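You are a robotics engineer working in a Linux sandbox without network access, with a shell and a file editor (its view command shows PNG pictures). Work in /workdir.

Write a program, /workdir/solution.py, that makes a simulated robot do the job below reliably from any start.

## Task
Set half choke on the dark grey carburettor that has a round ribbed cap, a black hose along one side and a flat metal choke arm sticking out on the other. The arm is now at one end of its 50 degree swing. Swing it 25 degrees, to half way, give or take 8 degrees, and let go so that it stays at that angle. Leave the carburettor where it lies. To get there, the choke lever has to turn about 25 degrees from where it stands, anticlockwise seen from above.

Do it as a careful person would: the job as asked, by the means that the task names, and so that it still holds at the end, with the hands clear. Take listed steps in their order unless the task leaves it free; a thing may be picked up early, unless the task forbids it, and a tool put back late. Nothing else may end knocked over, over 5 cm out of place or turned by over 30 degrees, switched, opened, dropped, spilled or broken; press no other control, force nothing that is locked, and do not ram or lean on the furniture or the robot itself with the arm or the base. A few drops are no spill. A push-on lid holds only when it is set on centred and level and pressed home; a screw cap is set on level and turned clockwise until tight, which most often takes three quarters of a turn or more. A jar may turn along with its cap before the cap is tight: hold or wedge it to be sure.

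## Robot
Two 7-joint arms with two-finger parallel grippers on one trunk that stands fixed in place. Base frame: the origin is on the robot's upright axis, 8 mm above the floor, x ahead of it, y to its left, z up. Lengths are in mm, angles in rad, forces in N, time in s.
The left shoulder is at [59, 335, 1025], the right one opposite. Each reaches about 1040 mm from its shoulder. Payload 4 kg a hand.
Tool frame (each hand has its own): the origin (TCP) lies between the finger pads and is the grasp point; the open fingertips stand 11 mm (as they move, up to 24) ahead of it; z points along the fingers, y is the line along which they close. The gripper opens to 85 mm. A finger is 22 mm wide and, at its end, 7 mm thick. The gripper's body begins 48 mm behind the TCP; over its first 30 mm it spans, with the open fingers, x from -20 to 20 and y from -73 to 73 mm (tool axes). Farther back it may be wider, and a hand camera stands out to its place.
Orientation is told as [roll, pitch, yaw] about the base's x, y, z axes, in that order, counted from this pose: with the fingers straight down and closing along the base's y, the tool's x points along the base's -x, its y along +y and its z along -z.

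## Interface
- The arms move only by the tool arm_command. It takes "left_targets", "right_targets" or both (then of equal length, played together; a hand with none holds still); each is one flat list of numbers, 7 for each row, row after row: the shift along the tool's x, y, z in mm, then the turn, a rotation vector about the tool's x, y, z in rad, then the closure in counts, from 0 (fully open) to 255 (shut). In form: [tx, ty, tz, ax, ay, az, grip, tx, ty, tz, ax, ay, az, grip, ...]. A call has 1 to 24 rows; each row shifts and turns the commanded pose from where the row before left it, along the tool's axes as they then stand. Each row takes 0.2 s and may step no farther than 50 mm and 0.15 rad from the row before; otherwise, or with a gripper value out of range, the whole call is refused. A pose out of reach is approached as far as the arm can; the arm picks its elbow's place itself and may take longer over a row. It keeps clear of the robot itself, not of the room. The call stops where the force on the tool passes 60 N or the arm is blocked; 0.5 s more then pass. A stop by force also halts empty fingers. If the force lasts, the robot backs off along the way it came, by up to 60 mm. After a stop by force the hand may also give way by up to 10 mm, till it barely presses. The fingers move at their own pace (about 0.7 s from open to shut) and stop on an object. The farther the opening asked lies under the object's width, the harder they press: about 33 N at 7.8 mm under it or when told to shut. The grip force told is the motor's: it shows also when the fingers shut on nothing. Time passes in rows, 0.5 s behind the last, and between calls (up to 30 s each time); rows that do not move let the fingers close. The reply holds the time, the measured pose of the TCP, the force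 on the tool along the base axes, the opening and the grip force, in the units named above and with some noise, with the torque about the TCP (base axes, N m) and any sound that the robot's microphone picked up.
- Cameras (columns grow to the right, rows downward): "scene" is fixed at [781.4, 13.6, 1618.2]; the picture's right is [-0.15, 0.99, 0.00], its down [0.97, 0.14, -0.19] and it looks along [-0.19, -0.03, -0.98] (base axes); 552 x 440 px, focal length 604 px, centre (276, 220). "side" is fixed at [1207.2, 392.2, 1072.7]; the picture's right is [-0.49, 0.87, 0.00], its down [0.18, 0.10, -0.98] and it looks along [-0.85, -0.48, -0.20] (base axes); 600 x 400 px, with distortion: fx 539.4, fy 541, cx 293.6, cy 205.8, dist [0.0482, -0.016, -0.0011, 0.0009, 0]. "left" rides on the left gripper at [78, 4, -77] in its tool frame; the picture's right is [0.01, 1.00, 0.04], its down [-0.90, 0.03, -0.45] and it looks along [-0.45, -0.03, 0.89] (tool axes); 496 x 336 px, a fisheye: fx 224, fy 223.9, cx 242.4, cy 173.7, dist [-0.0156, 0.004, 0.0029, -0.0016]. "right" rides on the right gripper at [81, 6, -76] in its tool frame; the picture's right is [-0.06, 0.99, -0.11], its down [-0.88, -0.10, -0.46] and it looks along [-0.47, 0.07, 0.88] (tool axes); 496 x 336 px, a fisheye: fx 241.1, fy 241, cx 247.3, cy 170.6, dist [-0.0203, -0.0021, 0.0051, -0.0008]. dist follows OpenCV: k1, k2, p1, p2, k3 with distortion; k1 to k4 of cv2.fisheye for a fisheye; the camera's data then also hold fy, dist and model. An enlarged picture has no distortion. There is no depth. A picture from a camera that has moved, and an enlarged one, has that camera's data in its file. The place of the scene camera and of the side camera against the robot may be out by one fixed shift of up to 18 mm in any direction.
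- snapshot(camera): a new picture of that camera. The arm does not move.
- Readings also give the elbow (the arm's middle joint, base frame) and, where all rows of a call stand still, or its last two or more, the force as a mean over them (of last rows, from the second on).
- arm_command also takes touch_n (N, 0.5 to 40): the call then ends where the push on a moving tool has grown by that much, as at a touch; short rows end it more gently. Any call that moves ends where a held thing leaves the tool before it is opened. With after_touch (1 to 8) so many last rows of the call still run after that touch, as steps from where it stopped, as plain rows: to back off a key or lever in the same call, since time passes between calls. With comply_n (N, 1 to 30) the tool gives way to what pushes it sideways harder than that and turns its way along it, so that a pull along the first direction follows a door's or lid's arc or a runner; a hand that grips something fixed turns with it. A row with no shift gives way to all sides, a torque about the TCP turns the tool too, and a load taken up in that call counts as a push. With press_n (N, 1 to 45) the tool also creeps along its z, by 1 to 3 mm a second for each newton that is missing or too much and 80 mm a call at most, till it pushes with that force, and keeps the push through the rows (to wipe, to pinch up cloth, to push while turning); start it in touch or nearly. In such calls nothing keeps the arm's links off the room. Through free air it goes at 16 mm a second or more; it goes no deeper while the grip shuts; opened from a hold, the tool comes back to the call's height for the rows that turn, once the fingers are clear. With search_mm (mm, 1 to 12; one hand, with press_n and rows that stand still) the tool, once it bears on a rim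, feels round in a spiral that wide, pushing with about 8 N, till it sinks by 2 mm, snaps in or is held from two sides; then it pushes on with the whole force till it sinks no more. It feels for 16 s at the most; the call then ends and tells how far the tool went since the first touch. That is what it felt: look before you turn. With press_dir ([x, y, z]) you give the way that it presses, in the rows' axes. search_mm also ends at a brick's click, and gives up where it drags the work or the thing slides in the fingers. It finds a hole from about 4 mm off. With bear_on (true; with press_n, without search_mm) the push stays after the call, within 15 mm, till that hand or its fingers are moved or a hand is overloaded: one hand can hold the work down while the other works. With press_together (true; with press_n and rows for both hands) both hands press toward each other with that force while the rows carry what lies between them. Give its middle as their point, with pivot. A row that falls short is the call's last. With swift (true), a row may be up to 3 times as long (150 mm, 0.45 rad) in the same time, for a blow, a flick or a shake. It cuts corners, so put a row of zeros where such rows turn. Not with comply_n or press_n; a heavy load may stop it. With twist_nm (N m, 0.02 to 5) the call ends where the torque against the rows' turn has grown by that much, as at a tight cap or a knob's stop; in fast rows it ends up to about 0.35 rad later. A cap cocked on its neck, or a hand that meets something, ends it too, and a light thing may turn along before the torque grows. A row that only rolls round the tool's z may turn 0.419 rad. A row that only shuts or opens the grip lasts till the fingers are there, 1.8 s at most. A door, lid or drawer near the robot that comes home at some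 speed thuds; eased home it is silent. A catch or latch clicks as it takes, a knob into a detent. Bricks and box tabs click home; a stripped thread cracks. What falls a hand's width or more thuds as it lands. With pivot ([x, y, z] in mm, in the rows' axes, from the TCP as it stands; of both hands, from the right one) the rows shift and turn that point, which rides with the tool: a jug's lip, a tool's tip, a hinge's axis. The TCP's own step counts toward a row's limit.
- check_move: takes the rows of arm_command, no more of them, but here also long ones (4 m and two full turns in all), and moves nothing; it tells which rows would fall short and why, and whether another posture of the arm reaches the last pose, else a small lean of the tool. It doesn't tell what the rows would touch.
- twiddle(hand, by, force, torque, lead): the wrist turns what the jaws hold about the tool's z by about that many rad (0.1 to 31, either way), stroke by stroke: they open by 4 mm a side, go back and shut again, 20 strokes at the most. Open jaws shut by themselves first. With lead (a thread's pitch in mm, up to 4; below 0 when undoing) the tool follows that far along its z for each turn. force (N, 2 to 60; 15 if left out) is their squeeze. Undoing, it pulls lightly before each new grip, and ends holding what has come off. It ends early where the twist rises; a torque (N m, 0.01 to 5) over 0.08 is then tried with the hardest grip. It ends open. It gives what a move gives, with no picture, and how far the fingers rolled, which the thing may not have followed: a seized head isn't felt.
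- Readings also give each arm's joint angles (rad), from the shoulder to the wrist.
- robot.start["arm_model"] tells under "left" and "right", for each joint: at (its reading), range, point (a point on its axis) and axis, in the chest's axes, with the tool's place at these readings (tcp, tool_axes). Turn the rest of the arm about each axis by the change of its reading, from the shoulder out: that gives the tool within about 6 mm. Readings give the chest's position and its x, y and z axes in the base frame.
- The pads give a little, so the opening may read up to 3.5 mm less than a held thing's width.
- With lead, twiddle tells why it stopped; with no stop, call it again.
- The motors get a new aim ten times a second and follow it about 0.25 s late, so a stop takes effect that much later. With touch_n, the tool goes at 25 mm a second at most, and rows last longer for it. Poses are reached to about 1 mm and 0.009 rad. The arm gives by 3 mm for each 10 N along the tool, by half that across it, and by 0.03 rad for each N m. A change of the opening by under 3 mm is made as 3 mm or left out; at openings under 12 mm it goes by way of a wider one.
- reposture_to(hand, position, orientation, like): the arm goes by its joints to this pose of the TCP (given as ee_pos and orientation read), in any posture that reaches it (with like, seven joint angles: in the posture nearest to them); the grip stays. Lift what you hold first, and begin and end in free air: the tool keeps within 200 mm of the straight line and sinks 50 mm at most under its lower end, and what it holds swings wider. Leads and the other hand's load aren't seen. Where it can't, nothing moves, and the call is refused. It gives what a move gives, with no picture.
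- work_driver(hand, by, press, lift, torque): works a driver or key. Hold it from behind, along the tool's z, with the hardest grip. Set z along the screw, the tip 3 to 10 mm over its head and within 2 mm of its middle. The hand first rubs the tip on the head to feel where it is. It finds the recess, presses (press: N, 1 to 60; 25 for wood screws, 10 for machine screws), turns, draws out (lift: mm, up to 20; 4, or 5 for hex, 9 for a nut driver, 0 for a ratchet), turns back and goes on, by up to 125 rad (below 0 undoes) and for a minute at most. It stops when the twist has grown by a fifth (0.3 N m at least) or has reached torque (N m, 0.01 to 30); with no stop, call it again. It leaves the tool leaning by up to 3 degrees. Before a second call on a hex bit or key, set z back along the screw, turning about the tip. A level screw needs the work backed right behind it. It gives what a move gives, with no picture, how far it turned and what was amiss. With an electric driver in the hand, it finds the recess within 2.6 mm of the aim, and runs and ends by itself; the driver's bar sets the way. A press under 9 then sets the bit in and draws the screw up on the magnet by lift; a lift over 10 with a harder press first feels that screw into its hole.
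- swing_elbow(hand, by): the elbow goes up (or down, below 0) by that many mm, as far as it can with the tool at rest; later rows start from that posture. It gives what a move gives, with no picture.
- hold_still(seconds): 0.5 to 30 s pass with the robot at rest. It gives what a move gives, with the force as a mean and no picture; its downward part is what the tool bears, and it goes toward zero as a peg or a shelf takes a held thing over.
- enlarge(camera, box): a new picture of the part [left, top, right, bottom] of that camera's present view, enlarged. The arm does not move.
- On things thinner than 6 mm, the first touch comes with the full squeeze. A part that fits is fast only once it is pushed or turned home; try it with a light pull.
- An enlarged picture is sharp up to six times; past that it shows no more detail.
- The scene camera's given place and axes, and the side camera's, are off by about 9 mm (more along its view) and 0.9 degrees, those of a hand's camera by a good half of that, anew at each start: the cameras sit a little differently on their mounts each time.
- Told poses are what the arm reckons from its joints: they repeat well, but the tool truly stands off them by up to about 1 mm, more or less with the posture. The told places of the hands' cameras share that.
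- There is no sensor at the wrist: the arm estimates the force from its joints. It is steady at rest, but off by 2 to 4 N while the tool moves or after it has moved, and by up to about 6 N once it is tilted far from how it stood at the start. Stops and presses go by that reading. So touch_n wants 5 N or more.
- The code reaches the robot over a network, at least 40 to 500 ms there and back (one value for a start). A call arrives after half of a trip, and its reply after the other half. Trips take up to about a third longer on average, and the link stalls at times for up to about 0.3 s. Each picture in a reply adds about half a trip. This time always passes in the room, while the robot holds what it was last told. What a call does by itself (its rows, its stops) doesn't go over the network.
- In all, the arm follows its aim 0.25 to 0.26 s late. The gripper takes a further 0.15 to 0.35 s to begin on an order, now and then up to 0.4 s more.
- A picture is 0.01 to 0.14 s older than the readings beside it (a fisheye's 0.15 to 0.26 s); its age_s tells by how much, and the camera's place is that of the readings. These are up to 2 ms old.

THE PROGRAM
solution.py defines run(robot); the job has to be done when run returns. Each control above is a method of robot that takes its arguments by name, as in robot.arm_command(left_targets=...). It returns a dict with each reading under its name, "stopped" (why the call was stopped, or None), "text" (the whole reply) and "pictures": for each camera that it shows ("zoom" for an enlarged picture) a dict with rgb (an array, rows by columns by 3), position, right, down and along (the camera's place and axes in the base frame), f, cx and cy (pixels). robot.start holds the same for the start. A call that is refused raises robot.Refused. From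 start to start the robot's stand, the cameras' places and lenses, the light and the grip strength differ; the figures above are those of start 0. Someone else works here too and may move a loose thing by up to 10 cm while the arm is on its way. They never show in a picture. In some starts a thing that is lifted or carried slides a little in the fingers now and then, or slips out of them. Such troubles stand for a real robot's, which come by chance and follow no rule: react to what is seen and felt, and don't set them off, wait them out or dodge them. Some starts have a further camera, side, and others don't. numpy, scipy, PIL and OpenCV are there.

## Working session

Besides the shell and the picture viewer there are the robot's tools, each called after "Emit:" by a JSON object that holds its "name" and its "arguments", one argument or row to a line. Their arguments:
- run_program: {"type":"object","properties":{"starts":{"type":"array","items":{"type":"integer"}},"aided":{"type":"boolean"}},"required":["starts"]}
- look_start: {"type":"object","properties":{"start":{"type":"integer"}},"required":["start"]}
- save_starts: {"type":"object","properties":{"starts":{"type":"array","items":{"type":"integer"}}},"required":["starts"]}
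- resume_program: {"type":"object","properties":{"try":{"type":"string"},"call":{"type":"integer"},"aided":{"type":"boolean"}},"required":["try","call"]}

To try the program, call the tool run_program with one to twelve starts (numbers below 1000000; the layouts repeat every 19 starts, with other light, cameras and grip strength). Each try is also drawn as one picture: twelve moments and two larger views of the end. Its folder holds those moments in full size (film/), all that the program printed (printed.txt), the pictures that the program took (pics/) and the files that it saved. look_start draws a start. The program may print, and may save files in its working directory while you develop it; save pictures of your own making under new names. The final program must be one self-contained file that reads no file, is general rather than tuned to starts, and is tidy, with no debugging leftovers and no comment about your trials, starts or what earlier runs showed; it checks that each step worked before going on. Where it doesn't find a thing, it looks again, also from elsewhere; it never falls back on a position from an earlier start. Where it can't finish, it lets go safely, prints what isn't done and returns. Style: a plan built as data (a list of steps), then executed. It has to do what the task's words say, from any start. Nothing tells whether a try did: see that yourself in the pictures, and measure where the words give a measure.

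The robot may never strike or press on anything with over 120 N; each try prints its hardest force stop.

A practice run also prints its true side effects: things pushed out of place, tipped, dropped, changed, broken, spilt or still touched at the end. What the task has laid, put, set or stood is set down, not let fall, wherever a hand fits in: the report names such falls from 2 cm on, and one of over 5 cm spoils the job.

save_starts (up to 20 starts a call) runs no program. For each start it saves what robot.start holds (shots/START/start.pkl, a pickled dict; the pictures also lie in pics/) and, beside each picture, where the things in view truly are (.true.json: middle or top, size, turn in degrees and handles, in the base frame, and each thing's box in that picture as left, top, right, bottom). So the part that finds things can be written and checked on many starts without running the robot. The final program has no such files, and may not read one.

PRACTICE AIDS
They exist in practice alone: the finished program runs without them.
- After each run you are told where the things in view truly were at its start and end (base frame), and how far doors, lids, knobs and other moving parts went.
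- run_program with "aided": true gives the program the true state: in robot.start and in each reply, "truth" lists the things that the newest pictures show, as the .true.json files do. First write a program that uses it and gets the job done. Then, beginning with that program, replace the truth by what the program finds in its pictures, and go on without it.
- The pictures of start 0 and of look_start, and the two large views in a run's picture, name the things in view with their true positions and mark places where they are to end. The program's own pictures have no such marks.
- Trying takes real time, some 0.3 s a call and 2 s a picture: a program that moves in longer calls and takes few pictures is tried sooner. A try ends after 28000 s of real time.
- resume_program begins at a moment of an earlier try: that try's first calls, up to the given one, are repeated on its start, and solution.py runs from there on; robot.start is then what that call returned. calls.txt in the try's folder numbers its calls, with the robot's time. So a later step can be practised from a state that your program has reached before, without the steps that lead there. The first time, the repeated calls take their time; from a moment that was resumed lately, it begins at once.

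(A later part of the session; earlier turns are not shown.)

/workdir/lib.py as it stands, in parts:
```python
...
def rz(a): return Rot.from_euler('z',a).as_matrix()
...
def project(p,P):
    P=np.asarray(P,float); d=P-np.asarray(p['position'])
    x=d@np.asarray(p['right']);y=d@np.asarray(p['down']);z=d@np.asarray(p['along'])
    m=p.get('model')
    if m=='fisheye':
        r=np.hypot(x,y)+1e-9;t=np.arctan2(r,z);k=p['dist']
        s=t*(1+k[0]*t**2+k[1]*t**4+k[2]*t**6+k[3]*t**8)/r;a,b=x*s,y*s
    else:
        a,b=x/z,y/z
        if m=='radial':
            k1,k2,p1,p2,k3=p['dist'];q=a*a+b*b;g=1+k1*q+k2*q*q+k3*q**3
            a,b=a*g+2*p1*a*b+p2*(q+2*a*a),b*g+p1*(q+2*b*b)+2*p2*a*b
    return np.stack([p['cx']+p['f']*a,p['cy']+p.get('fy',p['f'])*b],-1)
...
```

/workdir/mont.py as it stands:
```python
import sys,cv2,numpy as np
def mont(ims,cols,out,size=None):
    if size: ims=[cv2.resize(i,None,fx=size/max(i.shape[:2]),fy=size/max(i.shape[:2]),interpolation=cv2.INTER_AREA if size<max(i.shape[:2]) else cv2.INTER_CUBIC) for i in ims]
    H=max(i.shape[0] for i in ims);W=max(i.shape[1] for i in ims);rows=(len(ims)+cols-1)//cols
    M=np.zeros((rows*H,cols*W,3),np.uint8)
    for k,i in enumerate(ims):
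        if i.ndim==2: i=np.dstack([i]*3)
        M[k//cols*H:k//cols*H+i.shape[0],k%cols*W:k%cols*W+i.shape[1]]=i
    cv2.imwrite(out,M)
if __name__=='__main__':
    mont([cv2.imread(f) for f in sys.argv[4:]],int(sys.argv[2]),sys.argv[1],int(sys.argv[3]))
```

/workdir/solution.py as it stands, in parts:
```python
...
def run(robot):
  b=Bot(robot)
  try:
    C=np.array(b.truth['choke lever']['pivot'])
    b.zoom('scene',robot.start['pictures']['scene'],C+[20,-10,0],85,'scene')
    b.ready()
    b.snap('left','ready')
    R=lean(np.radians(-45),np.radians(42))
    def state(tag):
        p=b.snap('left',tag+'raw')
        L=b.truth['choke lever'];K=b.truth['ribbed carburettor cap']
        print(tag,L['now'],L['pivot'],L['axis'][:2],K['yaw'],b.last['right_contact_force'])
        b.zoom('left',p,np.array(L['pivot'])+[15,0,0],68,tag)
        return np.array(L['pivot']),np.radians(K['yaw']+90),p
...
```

```bash
cd /workdir; python3 - <<'E'
import pickle
from mont import *
from lib import *
S=pickle.load(open(f'runs/007_start18/shots.pkl','rb'))
z=[s['pic']['rgb'][...,::-1] for s in S if s['tag']=='side']
mont([(255*(i/255.)**.6).astype(np.uint8) for i in z[3::4][:6]],3,'my/m.png',560)
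LEV=np.array([(11.3,44.2),(14.6,42.1),(8.5,10.3),(1.1,-4.4),(-2.7,-4.4),(-.4,13.3),(11.3,44.2)])
LP=np.vstack([np.linspace(a,b,100) for a,b in zip(LEV[:-1],LEV[1:])]);LP=np.c_[LP,LP[:,0]*0+.7]
for st in (5,18):
    L=pickle.load(open(f'runs/007_start{st}/log.pkl','rb'))
    for i,(goal,r0,dep,s,k,t,(p,R),_,C,a) in enumerate(L):
        if i%4<2: continue
        o=(LP@rz(a+np.radians(t)).T+C-p)@R
        q=np.abs(o-[0,0,5.5])-[11,7,18.5];d=np.linalg.norm(np.maximum(q,0),axis=1)+np.minimum(q.max(1),0);j=d.argmin()
        print(st,s,r0,dep,t,'gap',d[j].round(1),o[j].round(1),'r',np.linalg.norm(LP[j]).round())
E
```

```text
5 1.0 40 8 1.6 gap -2.0 [-9.   4.8 15.2] r 40.0
5 1.0 40 8 5.8 gap -2.2 [-8.6  4.8 15.5] r 40.0
5 1.0 36 8 13.0 gap -2.4 [-8.6  4.6 16.4] r 36.0
5 1.0 36 8 20.1 gap -2.5 [-8.5  4.4 15.5] r 37.0
5 1.0 36 11 34.1 gap 0.9 [-11.4   7.8   9.4] r 42.0
5 1.0 36 11 40.8 gap 0.7 [-11.2   7.7  10.8] r 43.0
5 -1.0 36 8 35.0 gap -0.3 [-0.2 -6.6 23.7] r 32.0
5 -1.0 36 8 31.3 gap -0.4 [-1.2 -6.6 23.4] r 33.0
5 -1.0 32 8 24.6 gap -0.8 [-1.1 -6.2 23.1] r 31.0
5 -1.0 32 8 19.3 gap -0.9 [-0.7 -6.1 23. ] r 32.0
5 -1.0 36 11 14.4 gap -1.0 [ 3.4 -5.8 23. ] r 34.0
5 -1.0 36 11 8.9 gap -0.9 [ 2.6 -6.1 23. ] r 36.0
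5 1.0 33 8 11.2 gap -2.1 [-8.8  4.9 18.4] r 33.0
5 1.0 33 8 18.1 gap -2.1 [-8.9  4.9 17.6] r 33.0
18 1.0 40 8 4.8 gap -0.8 [-10.2   6.1  14.4] r 38.0
18 1.0 40 8 9.7 gap -0.7 [-10.2   6.3  14. ] r 39.0
18 1.0 36 8 16.8 gap -0.9 [-10.1   6.   14.7] r 36.0
18 1.0 36 8 25.7 gap -0.2 [-10.8   6.7  13.8] r 38.0
18 1.0 36 11 37.2 gap 2.0 [-11.9   8.7   9.2] r 41.0
18 1.0 36 11 43.0 gap 2.7 [-11.9   9.6   8.9] r 42.0
18 -1.0 36 8 36.3 gap -0.6 [-0.3 -6.4 23.4] r 34.0
18 -1.0 36 8 32.1 gap -0.7 [-0.9 -6.2 23.3] r 35.0
18 -1.0 32 8 23.8 gap -0.7 [ 0.5 -6.1 23.3] r 32.0
18 -1.0 32 8 18.3 gap -0.7 [-0.2 -6.3 23.3] r 34.0
18 -1.0 36 11 13.9 gap -0.7 [ 4.  -6.3 23.2] r 36.0
18 -1.0 36 11 8.1 gap -0.5 [ 3.1 -6.5 23.4] r 38.0
18 1.0 33 8 16.8 gap -0.8 [-10.2   6.1  15.6] r 33.0
18 1.0 33 8 21.3 gap -0.7 [-10.3   6.2  15.8] r 34.0
```

View /workdir/my/m.png

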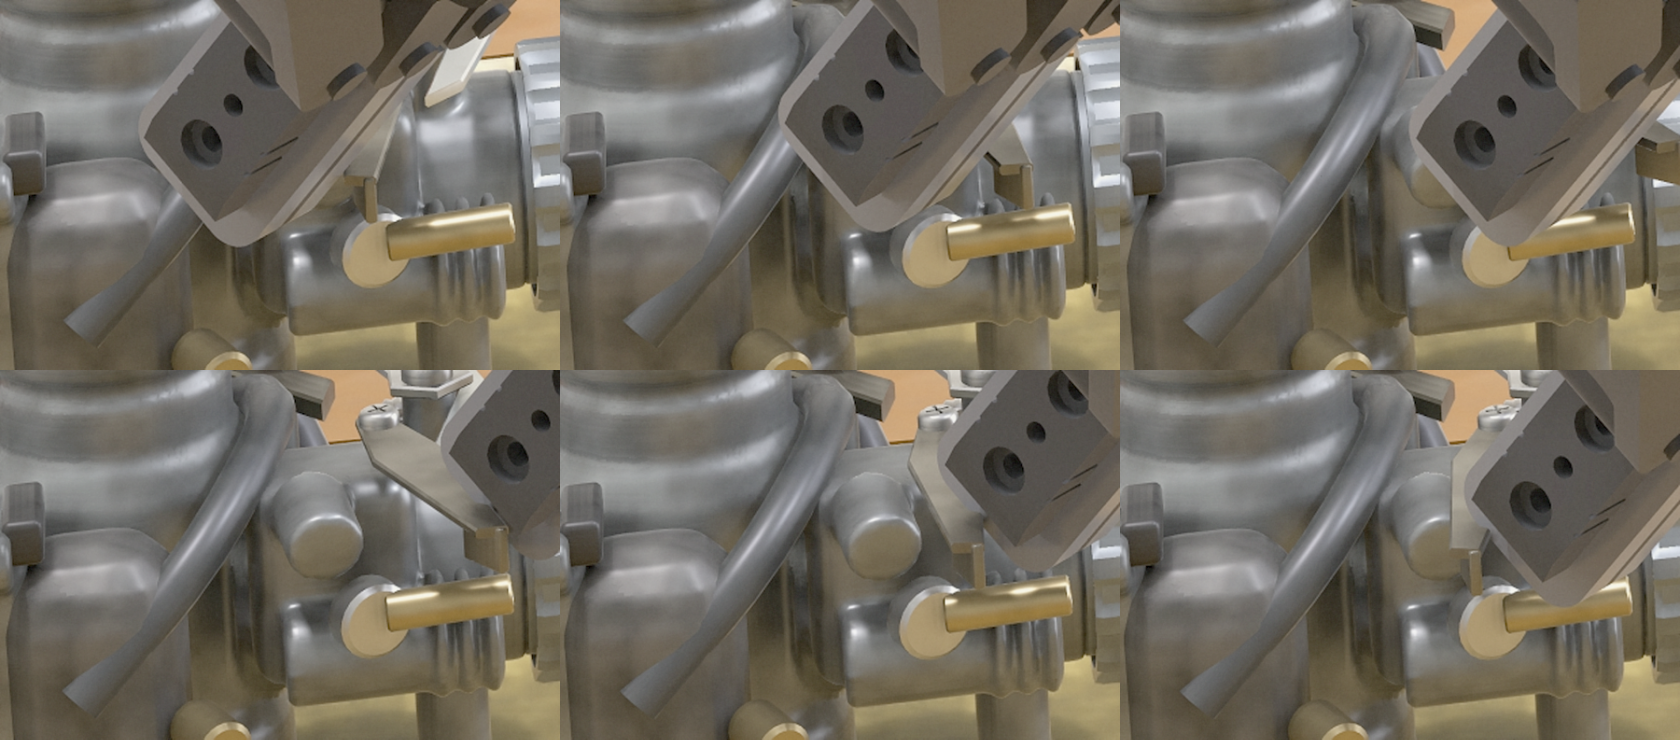

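```bash
cd /workdir; cat > vis0.py <<'E'
from lib import *
from collections import namedtuple
Outline=namedtuple('Outline','point tangent radius bright')
def unit(v): return v/np.linalg.norm(v,axis=-1,keepdims=True)
def trace(paths,spacing=1.5):
    rows=[];idx=[]
    for k,(corners,radius,bright) in enumerate(paths):
        c=np.array(corners,float);ids=np.arange(len(c))
        for way,ii in ([(c,ids),(c[::-1],ids[::-1])] if radius else [(c,ids)]):
            for a,b,i,j in zip(way[:-1],way[1:],ii[:-1],ii[1:]):
                n=max(1,round(np.linalg.norm(b-a)/spacing))
                for t in (np.arange(n)+.5)/n:
                    rows.append([*(a+t*(b-a)),*unit(b-a),radius,bright]);idx.append((k,i,j,t))
    r=np.array(rows);return Outline(r[:,:3],r[:,3:6],r[:,6],r[:,7]),np.array(idx)
def tones(pic,blur): return cv2.GaussianBlur(np.log(pic['rgb'].astype(np.float32)+20),(0,0),blur)
def sample(im,uv):
    uv=uv.astype(np.float32);return cv2.remap(im,uv[...,0],uv[...,1],cv2.INTER_LINEAR,borderMode=cv2.BORDER_REPLICATE)
def edges(pic,P,T,rad,bright,reach):
    cam=pic['position'];N=unit(np.cross(T,cam-P));E=P+rad[:,None]*N
    px=np.median(np.linalg.norm(project(pic,E+N)-project(pic,E),axis=1))
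    im=tones(pic,max(.7,reach*px/10));step=reach/12
    d=np.arange(-14,15)*step
    prof=np.mean([sample(im,project(pic,(E+t*T)[:,None]+d[:,None]*N[:,None])) for t in(-.5,0,.5)],0)
    g=(prof[:,:-2]-prof[:,2:])/(2*step*px);d=d[1:-1]
    s=np.where(bright[:,None]!=0,np.maximum(g.mean(2)*bright[:,None],0),np.sqrt((g**2).mean(2)))
    peak=(s[:,1:-1]>=s[:,:-2])&(s[:,1:-1]>s[:,2:])
    v=s[:,1:-1]*peak*np.exp(-(d[1:-1]/reach)**2*1.5)
    j=v.argmax(1)+1;i=np.arange(len(j));a,b,c=s[i,j-1],s[i,j],s[i,j+1]
    off=d[j]+step*np.clip((a-c)/(2*(a-2*b+c)-1e-9),-.5,.5)
    w=v.max(1);w=w**2/(w**2+.02**2)
    uv=project(pic,E);H,W=im.shape[:2];w*=(uv>3).all(1)&(uv<[W-4,H-4]).all(1)
    return unit(np.cross(T,cam-(E+off[:,None]*N))),w,off,E+off[:,None]*N
def fit(pic,O,pos,R,reaches=(3,2,1.2,.8),turn=True):
    pos=np.array(pos,float)
    for reach in reaches:
        n,w,off,_=edges(pic,O.point@R.T+pos,O.tangent@R.T,O.radius,O.bright,reach)
        for it in range(6):
            A=O.point@R.T;r=((A+pos-pic['position'])*n).sum(1)+O.radius
            J=np.c_[n,np.cross(A,n)[:,2]/40*turn];k=w/(1+(r/(reach/5))**2)
            s=-np.linalg.solve(J.T@(J*k[:,None])+np.eye(4)*.01,J.T@(k*r));pos=pos+s[:3];R=rz(s[3]/40)@R
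    return pos,R,(w*(abs(r)<.4)).mean()
def draw(pic,O,pos,R,im=None,k=2,col=(0,0,255)):
    if im is None: im=cv2.resize(pic['rgb'][...,::-1],None,fx=k,fy=k,interpolation=cv2.INTER_CUBIC)
    P=O.point@R.T+pos;E=P+O.radius[:,None]*unit(np.cross(O.tangent@R.T,pic['position']-P))
    for u in project(pic,E): cv2.circle(im,tuple(np.round(((u+.5)*k-.5)*8).astype(int).tolist()),10,col,-1,cv2.LINE_AA,3)
    return im
E
cat > m0.py <<'E'
from vis0 import *
from mont import mont
OFF=np.array([1,-.6,0])
def A(pts,z):
    c=np.array([9.26,-17.54,224.2]);p=np.array([(u/7-50,50-v/7,0) for u,v in pts]);z=np.broadcast_to(z,len(p))[:,None];return c+(p-c)*(c[2]-z)/c[2]+OFF
def B(pts,z):
    c=np.array([2.42,3.33,154.3]);p=np.array([((u-980)/9-20,50-v/9,0) for u,v in pts]);z=np.broadcast_to(z,len(p))[:,None];return c+(p-c)*(c[2]-z)/c[2]+OFF
def circ(u,v,r,n=24): return [(u+r*np.cos(a),v-r*np.sin(a)) for a in np.linspace(0,2*np.pi,n+1)]
parts=dict(
lever=(B,[(1283,66),(1253,47),(1148,325),(1127,484),(1161,484),(1228,352),(1283,66)],0,0),
upper=(B,[(1077,514),(1132,541),(1131,600),(1158,687),(1283,705),(1341,760),(1306,798),(1151,753),(1090,690)][::-1],0,1),
lower=(B,[(1059,520),(1106,321),(1061,361),(1002,555),(1030,688),(1087,764),(1111,748),(1096,708)],0,1),
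ringo=(A,circ(598,476,122),0,1),ringi=(A,circ(598,476,99),0,-1),
screw1=(B,circ(1152,445,24,12),0,0),screw2=(B,circ(1083,561,33,12),0,0),
hose1=(A,[(393,610),(397,645),(420,672),(470,697)],3.2,-1),hose2=(A,[(470,697),(540,713),(640,721)],3.2,-1),hose3=(A,[(640,721),(760,721),(918,720)],3.2,-1),
cap=(A,[(135,458),(215,458)],18.5,0),capend=(A,[(123,390),(117,458),(120,540)],0,0),capin=(A,[(222,345),(212,400),(208,458),(212,520),(222,572)],0,1),
tube=(A,[(250,227),(335,232)],2.5,0),stub=(A,[(494,197),(508,247)],3.3,0),
bowlend=(A,[(850,645),(872,620),(878,480),(878,290),(866,262),(835,246)],0,0),bowltop=(A,[(800,213),(682,213)],0,0),bowlbot=(A,[(678,682),(800,686)],0,0),
lug=(A,[(652,337),(684,337),(684,237),(654,237)],0,-1),
hoseb=(A,[(445,520),(436,450),(445,375),(475,300),(520,255)],3.2,-1),
)
if __name__=='__main__':
    S=pickle.load(open('runs/005_start3/shots.pkl','rb'))
    mv=[s['pic'] for s in S if s['tag']=='mv']
    R=rz(np.radians(6.9));C=np.array([742,59,836.3])-R@OFF
    model={}
    for name,(F,pts,rad,br) in parts.items():
        zs=np.arange(-50,22,.5);sc=[]
        for z in zs:
            O,_=trace([(F(pts,z),rad,br)]);t=0
            for p in [mv[i] for i in(0,1,2,4,5)]:
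                n,w,off,_=edges(p,O.point@R.T+C,O.tangent@R.T,O.radius,O.bright,1.5);t+=(w*np.exp(-(off/.5)**2)).mean()/5
            sc.append(t)
        z=zs[np.argmax(sc)];print(name,z,round(max(sc),2),round(np.median(sc),2));model[name]=(F(pts,z),rad,br)
    pickle.dump(model,open('my/model0.pkl','wb'))
    O,_=trace(model.values())
    mont([draw(mv[i],O,C,R)[60:860,100:960] for i in(0,1)],2,'my/m.png')
E
python3 m0.py
```

```text
lever 8.5 0.72 0.36
upper 9.0 0.68 0.32
lower 6.5 0.7 0.31
ringo 21.0 0.66 0.2
ringi 21.0 0.72 0.25
screw1 10.0 0.64 0.4
screw2 10.0 0.68 0.43
hose1 -13.0 0.42 0.26
hose2 7.5 0.51 0.15
hose3 10.0 0.63 0.17
cap -17.5 0.49 0.32
capend -1.5 0.59 0.34
capin -37.5 0.22 0.12
tube 0.5 0.57 0.4
stub -26.0 0.44 0.32
bowlend 3.5 0.46 0.29
bowltop -1.5 0.48 0.33
bowlbot 18.0 0.66 0.41
lug 8.5 0.53 0.24
hoseb 17.0 0.31 0.21
```

View /workdir/my/m.png

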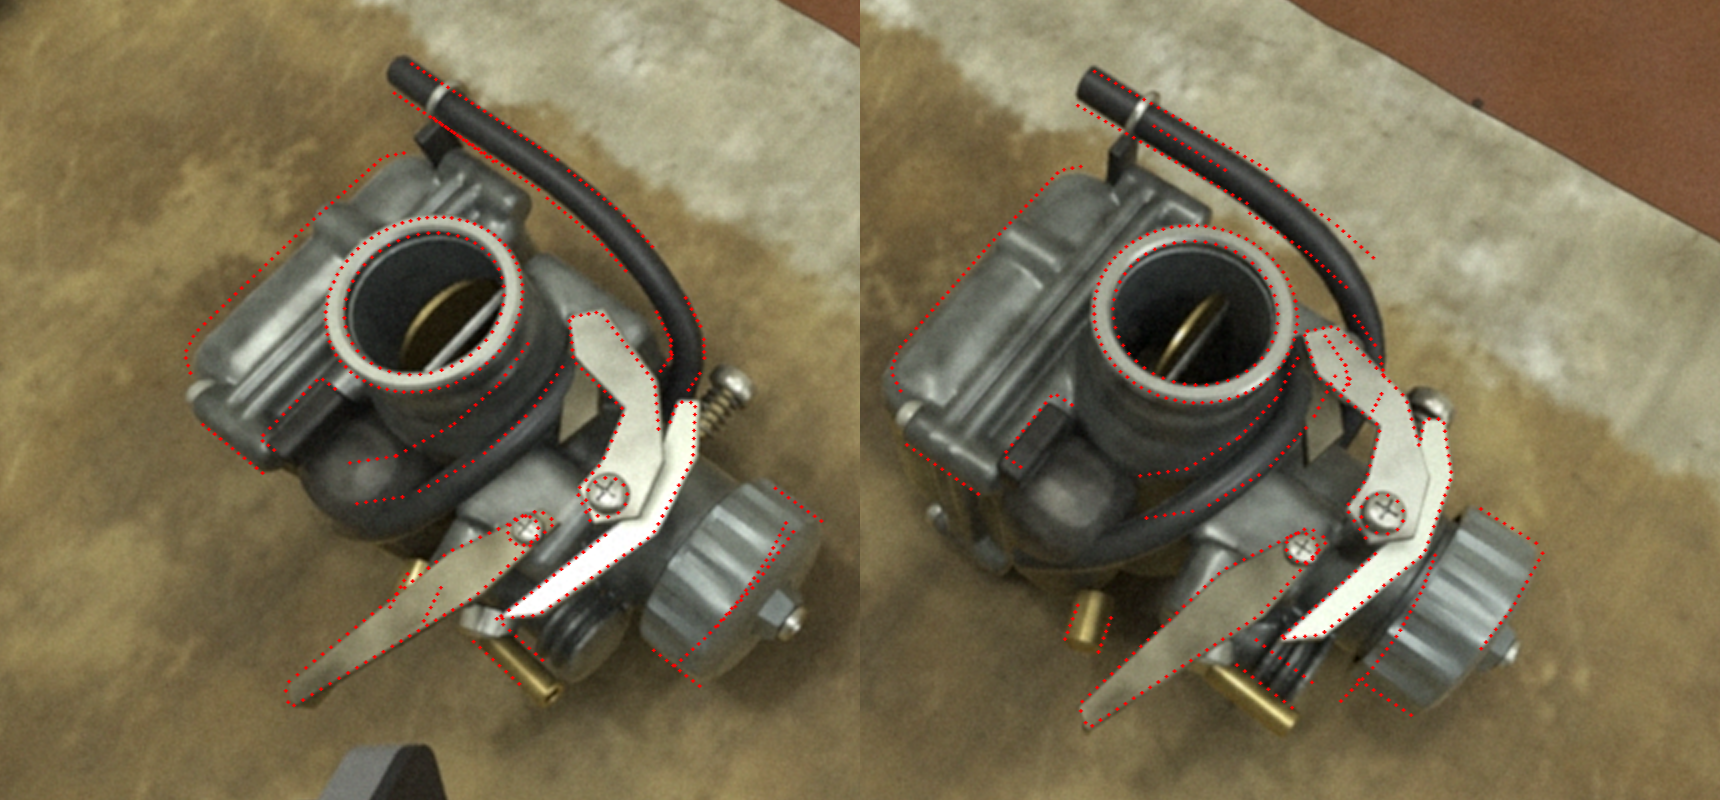

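```bash
cd /workdir; cat > ba.py <<'E'
from m0 import *
import glob,scipy.sparse as sp,scipy.sparse.linalg as sl
def Z(F,pts,z): return F(pts,np.array(z)+6.5)-[0,0,6.5]
P=lambda n,z:Z(parts[n][0],parts[n][1],z)
def circle(c,r,n): return np.array([(c[0]+r*np.cos(a),c[1]+r*np.sin(a),c[2]) for a in np.linspace(0,2*np.pi,n+1)])
model=dict(lever=[P('lever',1.5),0,0],upper=[P('upper',2.5),0,1],lower=[P('lower',0),0,1],
 ringo=[circle((34.1,-18,15),15.8,24),0,1],ringi=[circle((34.1,-18,15),12.9,24),0,-1],screw1=[circle((0,0,3),2.6,10),0,0],screw2=[circle(P('screw2',4)[:-1].mean(0),3.5,12),0,0],
 hose=[Z(A,[(393,610),(397,645),(420,672),(470,697),(540,713),(640,721),(760,721),(918,720)],[-24,-20,-14,-7,-1,2,3.5,3.5]),3.1,-1],
 cap=[np.array([(-35,-15.9,-25),(-22,-15.9,-25.)]),18.3,0],tube=[P('tube',-12),2.5,0],stub=[P('stub',-36),3.6,0],
 bowlend=[P('bowlend',-10),0,0],bowltop=[P('bowltop',-7),0,0],bowlbot=[P('bowlbot',-7),0,0],lug=[P('lug',-2),0,-1])
CIR=('ringo','ringi','screw1','screw2');FLAT=('lever','upper','lower','lug','bowltop','bowlbot','bowlend')
views=[]
def score(pic,O,pos,R):
    n,w,off,_=edges(pic,O.point@R.T+pos,O.tangent@R.T,O.radius,O.bright,1.5);return (w*(abs(off)<.6)).mean()
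core,_=trace([model[k] for k in('upper','lower','ringo','ringi','screw2','hose')])
for f in sorted(glob.glob('runs/00[567]_start*/shots.pkl')):
    S=pickle.load(open(f,'rb'));d=None
    for s in S:
        if s['tag'] not in('mv','high','low','end','g12','g36','g25','held'): continue
        L=s['truth']['choke lever'];R=rz(np.radians(s['truth']['ribbed carburettor cap']['yaw']+90));C=np.array(L['pivot'])
        if d is None:
            c=[fit(s['pic'],core,C+[x,y,0],R,(6,4,3,2,1.2)) for x in(-5,0,5) for y in(-5,0,5)];d=max(c,key=lambda t:t[2])[0]-C
        pos,R,q=fit(s['pic'],core,C+d,R,(2,1.5,1.2))
        views.append(dict(pic=s['pic'],pos=pos,R=R,ang=np.radians(L['now']),C=C,f=f[5:-10],tag=s['tag']))
names=list(model)
for it in range(14):
    reach=[2.5,2.5,2,2,1.5,1.5,1.2,1.2,1,1,.8,.8,.8,.8][it]
    O,idx=trace(model.values());k=idx[:,0].astype(int);t=idx[:,3]
    base=np.cumsum([0]+[len(m[0]) for m in model.values()]);nv=base[-1];ia=base[k]+idx[:,1].astype(int);ib=base[k]+idx[:,2].astype(int)
    # reduced parameters
    cols=[];pri=[]
    for j,nm in enumerate(names):
        V=model[nm][0];n=len(V)
        def col(D,rad=0,w=.3):
            c=np.zeros(nv*3+len(names));c[base[j]*3:base[j+1]*3]=np.broadcast_to(D,(n,3)).ravel();c[nv*3+j]=rad;cols.append(c);pri.append(w)
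        if nm in CIR:
            col(unit(V-V[:-1].mean(0)))
            if nm.startswith('screw'): col([0,0,1])
            if nm=='screw2': col([1,0,0]);col([0,1,0])
        elif nm=='cap': col(0,1);col([0,1,0]);col([0,0,1])
        else:
            closed=nm=='lever'
            for i in range(n-closed):
                for a in range(2 if nm in FLAT else 3):
                    D=np.zeros((n,3));D[i,a]=1
                    if closed and i==0: D[-1,a]=1
                    col(D,w=3 if a<2 else .3)
            if nm in FLAT: col([0,0,1])
            else: col(0,1)
    Bm=np.array(cols).T;m=Bm.shape[1];H=np.zeros((m+6*len(views),)*2);g=np.zeros(len(H));good=[]
    for vi,v in enumerate(views):
        Q=np.where((k==0)[:,None,None],v['R']@rz(v['ang']),v['R']);Aw=np.einsum('nij,nj->ni',Q,O.point);Tw=np.einsum('nij,nj->ni',Q,O.tangent)
        n,w,off,_=edges(v['pic'],Aw+v['pos'],Tw,O.radius,O.bright,reach)
        r=((Aw+v['pos']-v['pic']['position'])*n).sum(1)+O.radius;good.append(w*(abs(r)<.35))
        if v['tag'][0]=='g' or v['tag']=='held': w=w*~np.isin(k,[names.index(x) for x in('hose','bowlbot')])
        w=w/(1+(r/(reach/5))**2);nl=np.einsum('nij,ni->nj',Q,n)
        J=np.zeros((len(r),nv*3+len(names)));ii=np.arange(len(r))
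        for a in range(3): J[ii,ia*3+a]+=nl[:,a]*(1-t);J[ii,ib*3+a]+=nl[:,a]*t
        J[ii,nv*3+k]=1
        J=np.c_[J@Bm,n,np.cross(Aw,n)/40];ix=np.r_[np.arange(m),m+6*vi+np.arange(6)]
        H[np.ix_(ix,ix)]+=J.T@(J*w[:,None]);g[ix]+=J.T@(w*r)
        tilt=np.cross([0,0,1],v['R'][:,2])*40
        for a in(0,1): H[m+6*vi+3+a,m+6*vi+3+a]+=3;g[m+6*vi+3+a]+=3*tilt[a]
    s=-np.linalg.solve(H+np.diag(np.r_[pri,[.01]*(6*len(views))]),g);d=Bm@s[:m]
    for j,nm in enumerate(names): model[nm][0]=model[nm][0]+d[base[j]*3:base[j+1]*3].reshape(-1,3);model[nm][1]+=d[nv*3+j]
    for vi,v in enumerate(views):
        q=s[m+6*vi:m+6*vi+6];v['pos']=v['pos']+q[:3];v['R']=Rot.from_rotvec(q[3:]/40).as_matrix()@v['R']
good=np.array(good)
for j,nm in enumerate(names):
    V=model[nm][0]
    print(nm,round(good[:,k==j].mean(),2),round(model[nm][1],2),(V[:-1].mean(0).round(2),np.linalg.norm(V[0]-V[:-1].mean(0)).round(2)) if nm in CIR else V.round(1).tolist())
for v,q in zip(views,good):
    if v['tag'] in('mv','high','low','held'): print(v['f'],v['tag'],(v['pos']-v['C']).round(1),Rot.from_matrix(v['R']).as_euler('xyz',True).round(1),q.mean().round(2))
pickle.dump((model,[{a:b for a,b in v.items() if a!='pic'} for v in views]),open('my/model1.pkl','wb'))
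O,_=trace(model.values())
mont([draw(v['pic'],O,v['pos'],v['R'])[40:840,100:900] for v in (views[0],views[1])],2,'my/m.png')
E
time python3 ba.py
```

```text
lever 0.88 0.0 [[13.5, 39.9, 2.8], [10.7, 41.8, 2.8], [-0.8, 11.5, 2.8], [-2.8, -4.4, 2.8], [2.4, -2.0, 2.8], [8.1, 10.5, 2.8], [13.5, 39.9, 2.8]]
upper 0.77 0.0 [[-6.1, -25.4, 3.8], [0.1, -31.9, 3.8], [16.2, -36.6, 3.8], [20.1, -31.9, 3.8], [14.0, -27.2, 3.8], [0.9, -24.7, 3.8], [-2.0, -15.9, 3.8], [-1.9, -9.9, 3.8], [-7.5, -7.0, 3.8]]
lower 0.92 0.0 [[-9.6, -7.9, 0.9], [-4.6, 13.7, 0.9], [-9.8, 8.9, 0.9], [-15.8, -11.8, 0.9], [-12.8, -25.8, 0.9], [-6.8, -33.9, 0.9], [-4.0, -32.0, 0.9], [-5.6, -27.9, 0.9]]
ringo 0.69 0.0 (array([ 34.1, -18. ,  15. ]), np.float64(15.68))
ringi 0.69 0.0 (array([ 34.1, -18. ,  15. ]), np.float64(12.99))
screw1 0.89 0.0 (array([-0.  ,  0.  ,  4.85]), np.float64(2.18))
screw2 0.91 0.0 (array([ -6.77, -11.93,   4.83]), np.float64(3.59))
hose 0.67 3.06 [[6.9, -39.2, -23.5], [8.2, -44.4, -18.3], [11.8, -47.7, -11.8], [18.1, -49.7, -4.8], [28.3, -51.2, 0.5], [40.7, -51.9, 3.1], [58.0, -50.9, 5.4], [78.9, -50.8, 6.3]]
cap 0.55 18.37 [[-35.0, -16.2, -24.1], [-22.0, -16.2, -24.1]]
tube 0.78 1.57 [[-13.9, 17.9, -14.0], [-1.4, 17.1, -14.9]]
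stub 0.74 2.99 [[22.1, 26.2, -32.7], [24.8, 18.2, -30.3]]
bowlend 0.81 0.0 [[73.7, -43.3, -7.1], [76.8, -39.3, -7.1], [76.9, -19.4, -7.1], [77.1, 8.3, -7.1], [75.6, 12.5, -7.1], [71.8, 15.6, -7.1]]
bowltop 0.88 0.0 [[65.4, 19.6, -4.4], [48.5, 19.7, -4.4]]
bowlbot 0.45 0.0 [[48.2, -46.0, -6.0], [65.3, -49.9, -6.0]]
lug 0.96 0.0 [[43.4, 0.7, -0.8], [48.0, 1.0, -0.8], [48.1, 15.6, -0.8], [43.8, 16.0, -0.8]]
005_start3 mv [-1.4 -0.1  6.8] [-0.1 -0.2  6.7] 0.87
005_start3 mv [-1.1  1.1  7. ] [ 0.2 -0.1  6.5] 0.85
005_start3 mv [-0.9  0.8  6.6] [ 0.1 -0.1  6.5] 0.72
005_start3 mv [-0.7  0.3  6.6] [-0.1  0.1  6.6] 0.62
005_start3 mv [-1.   0.5  6.8] [ 0.  -0.1  6.6] 0.91
005_start3 mv [-0.8  0.5  6.7] [ 0.1 -0.   6.6] 0.91
005_start3 mv [-1.   0.2  6.4] [ 0.1 -0.   6.6] 0.91
006_start11 high [-2.3  0.2  1.7] [-0.1  0.2  3.4] 0.9
006_start11 low [-1.8  0.5  1.3] [-0.1  0.1  3.4] 0.92
006_start11 held [-1.6  0.6  1.5] [-0.   0.3  3.5] 0.59
006_start14 high [ 2.2  0.8 -3.2] [ 0.2 -0.1 -1.9] 0.9
006_start14 low [ 2.3  0.7 -3.6] [ 0.1 -0.  -1.9] 0.9
006_start14 held [ 1.9  1.1 -3.2] [-0.1  0.1 -2.1] 0.55
006_start2 high [-4.2 -0.3 -3. ] [0.2 0.1 7.1] 0.92
006_start2 low [-3.9 -0.8 -3.4] [ 0.2 -0.1  7.1] 0.91
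006_start2 held [-3.8 -0.4 -3.2] [0.1 0.2 7. ] 0.63
006_start5 high [ 0.2 -0.2  0.4] [-0.1 -0.1  5.9] 0.91
006_start5 low [ 0.5  0.3 -0.3] [-0.1 -0.1  6.4] 0.9
006_start5 held [0.4 0.4 0.3] [-0.2  0.2  6.4] 0.63
006_start6 high [  7.6  -1.2 -12.5] [ 0.1 -0.2  3.2] 0.93
006_start6 low [  7.7  -1.1 -12.8] [ 0.1 -0.2  3.2] 0.93
006_start6 held [  7.3  -1.1 -12.1] [-0.   0.1  3.1] 0.59
006_start7 high [-0.1  1.   6.6] [-0.1 -0.2 -0. ] 0.9
006_start7 low [0.1 1.1 5.8] [-0.3 -0.3  0. ] 0.9
006_start7 held [-0.3  1.2  6.5] [-0.2 -0.1 -0. ] 0.63
007_start12 high [0.1 0.1 6.8] [ 0.6 -0.3  3.7] 0.9
007_start12 low [-0.2 -0.8  6.1] [ 0.5 -0.3  3.7] 0.9
007_start18 high [ 3.5  4.9 -4.2] [-0.2 -0.6 -3.6] 0.91
007_start18 low [ 3.5  5.4 -4.7] [-0.2 -0.6 -3.6] 0.92
007_start18 held [ 3.3  5.8 -3.8] [-0.1 -0.2 -3.6] 0.63
007_start5 high [ 0.3  0.2 -0.3] [-0.1  0.   6.4] 0.91
007_start5 low [ 0.3  0.3 -0.4] [-0.2 -0.   6.4] 0.9
007_start5 held [0.3 0.8 0.7] [-0.1  0.2  6.4] 0.62
real	0m6.887s
user	0m10.557s
sys	0m0.536s
```

View /workdir/my/m.png

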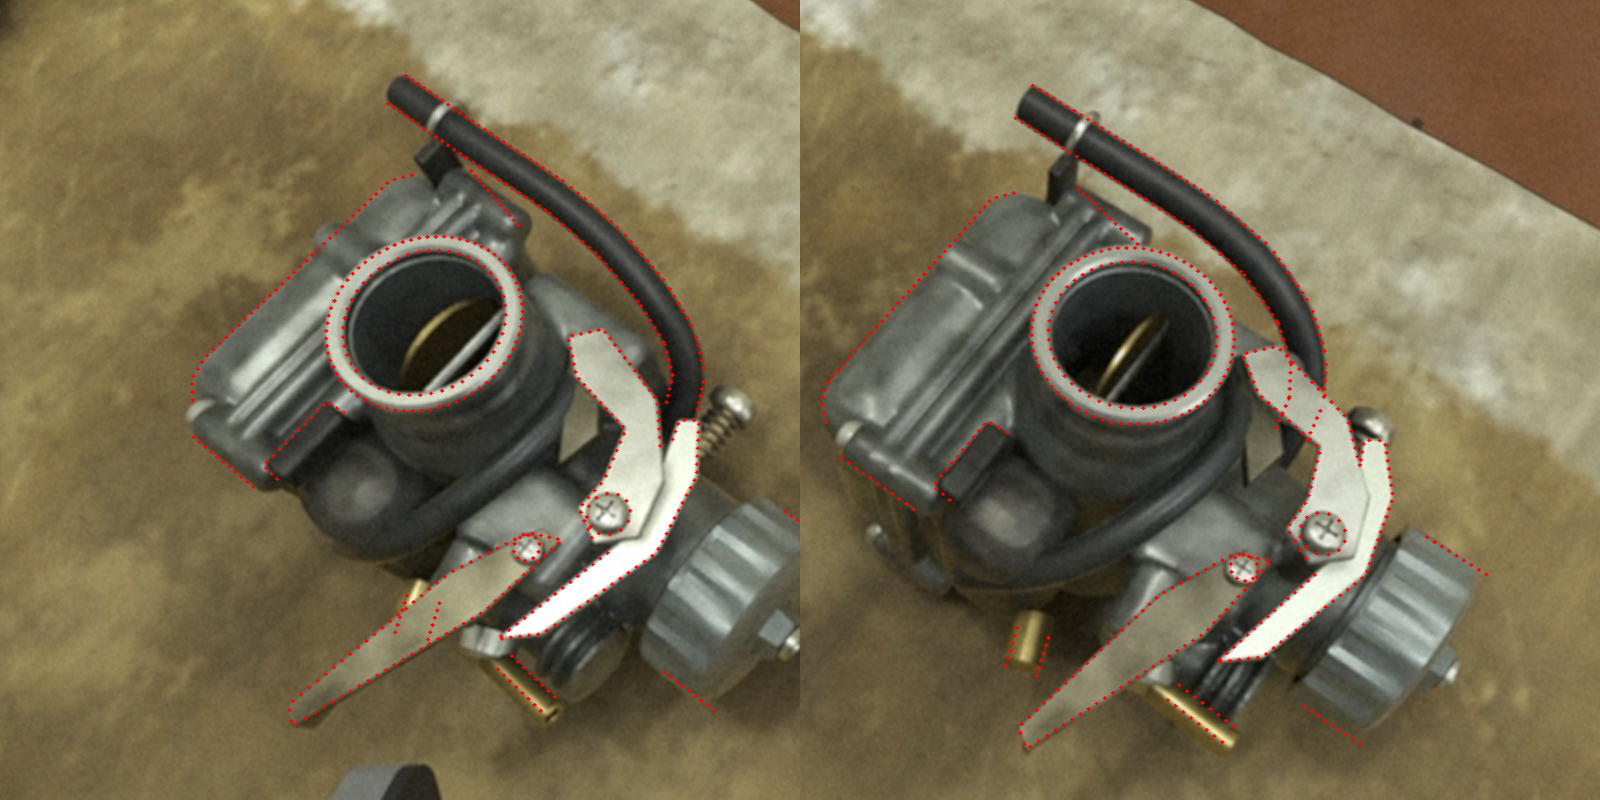

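```bash
cd /workdir; cat > fing.py <<'E'
from vis0 import *
from mont import mont
import glob
model,views=pickle.load(open('my/model1.pkl','rb'))
data=[]
for f in sorted(glob.glob('runs/00[567]_start*/shots.pkl')):
    S=pickle.load(open(f,'rb'))
    d=np.mean([v['pos']-v['C'] for v in views if v['f']==f[5:-10] and v['tag'] in('low','mv')],0)
    s=[s for s in S if s['tag']=='open'][0];p=dict(s['pic']);p['position']=p['position']-d
    data.append((f[5:-10],p,*s['left'],s['width']))
if __name__=='__main__':
  ims=[]
  for f,p,t,R,w in data:
    k=8
    Y,Z=np.meshgrid(np.r_[np.arange(-60,-35,1/k),np.arange(35,60,1/k)],np.arange(20,-35,-1/k))
    im=sample(p['rgb'][...,::-1],project(p,np.dstack([Y*0+11,Y,Z])@R.T+t));im=(255*(im/255.)**.6).astype(np.uint8)
    for i in range(0,400,40):
        for j in range(0,440,40): cv2.circle(im,(i,j),1,(0,0,255),-1)
    cv2.putText(im,f+' '+str(w),(5,15),0,.5,(255,255,255));ims.append(im)
  mont(ims,5,'my/m.png')
E
python3 fing.py
```

```text
(no output)
```

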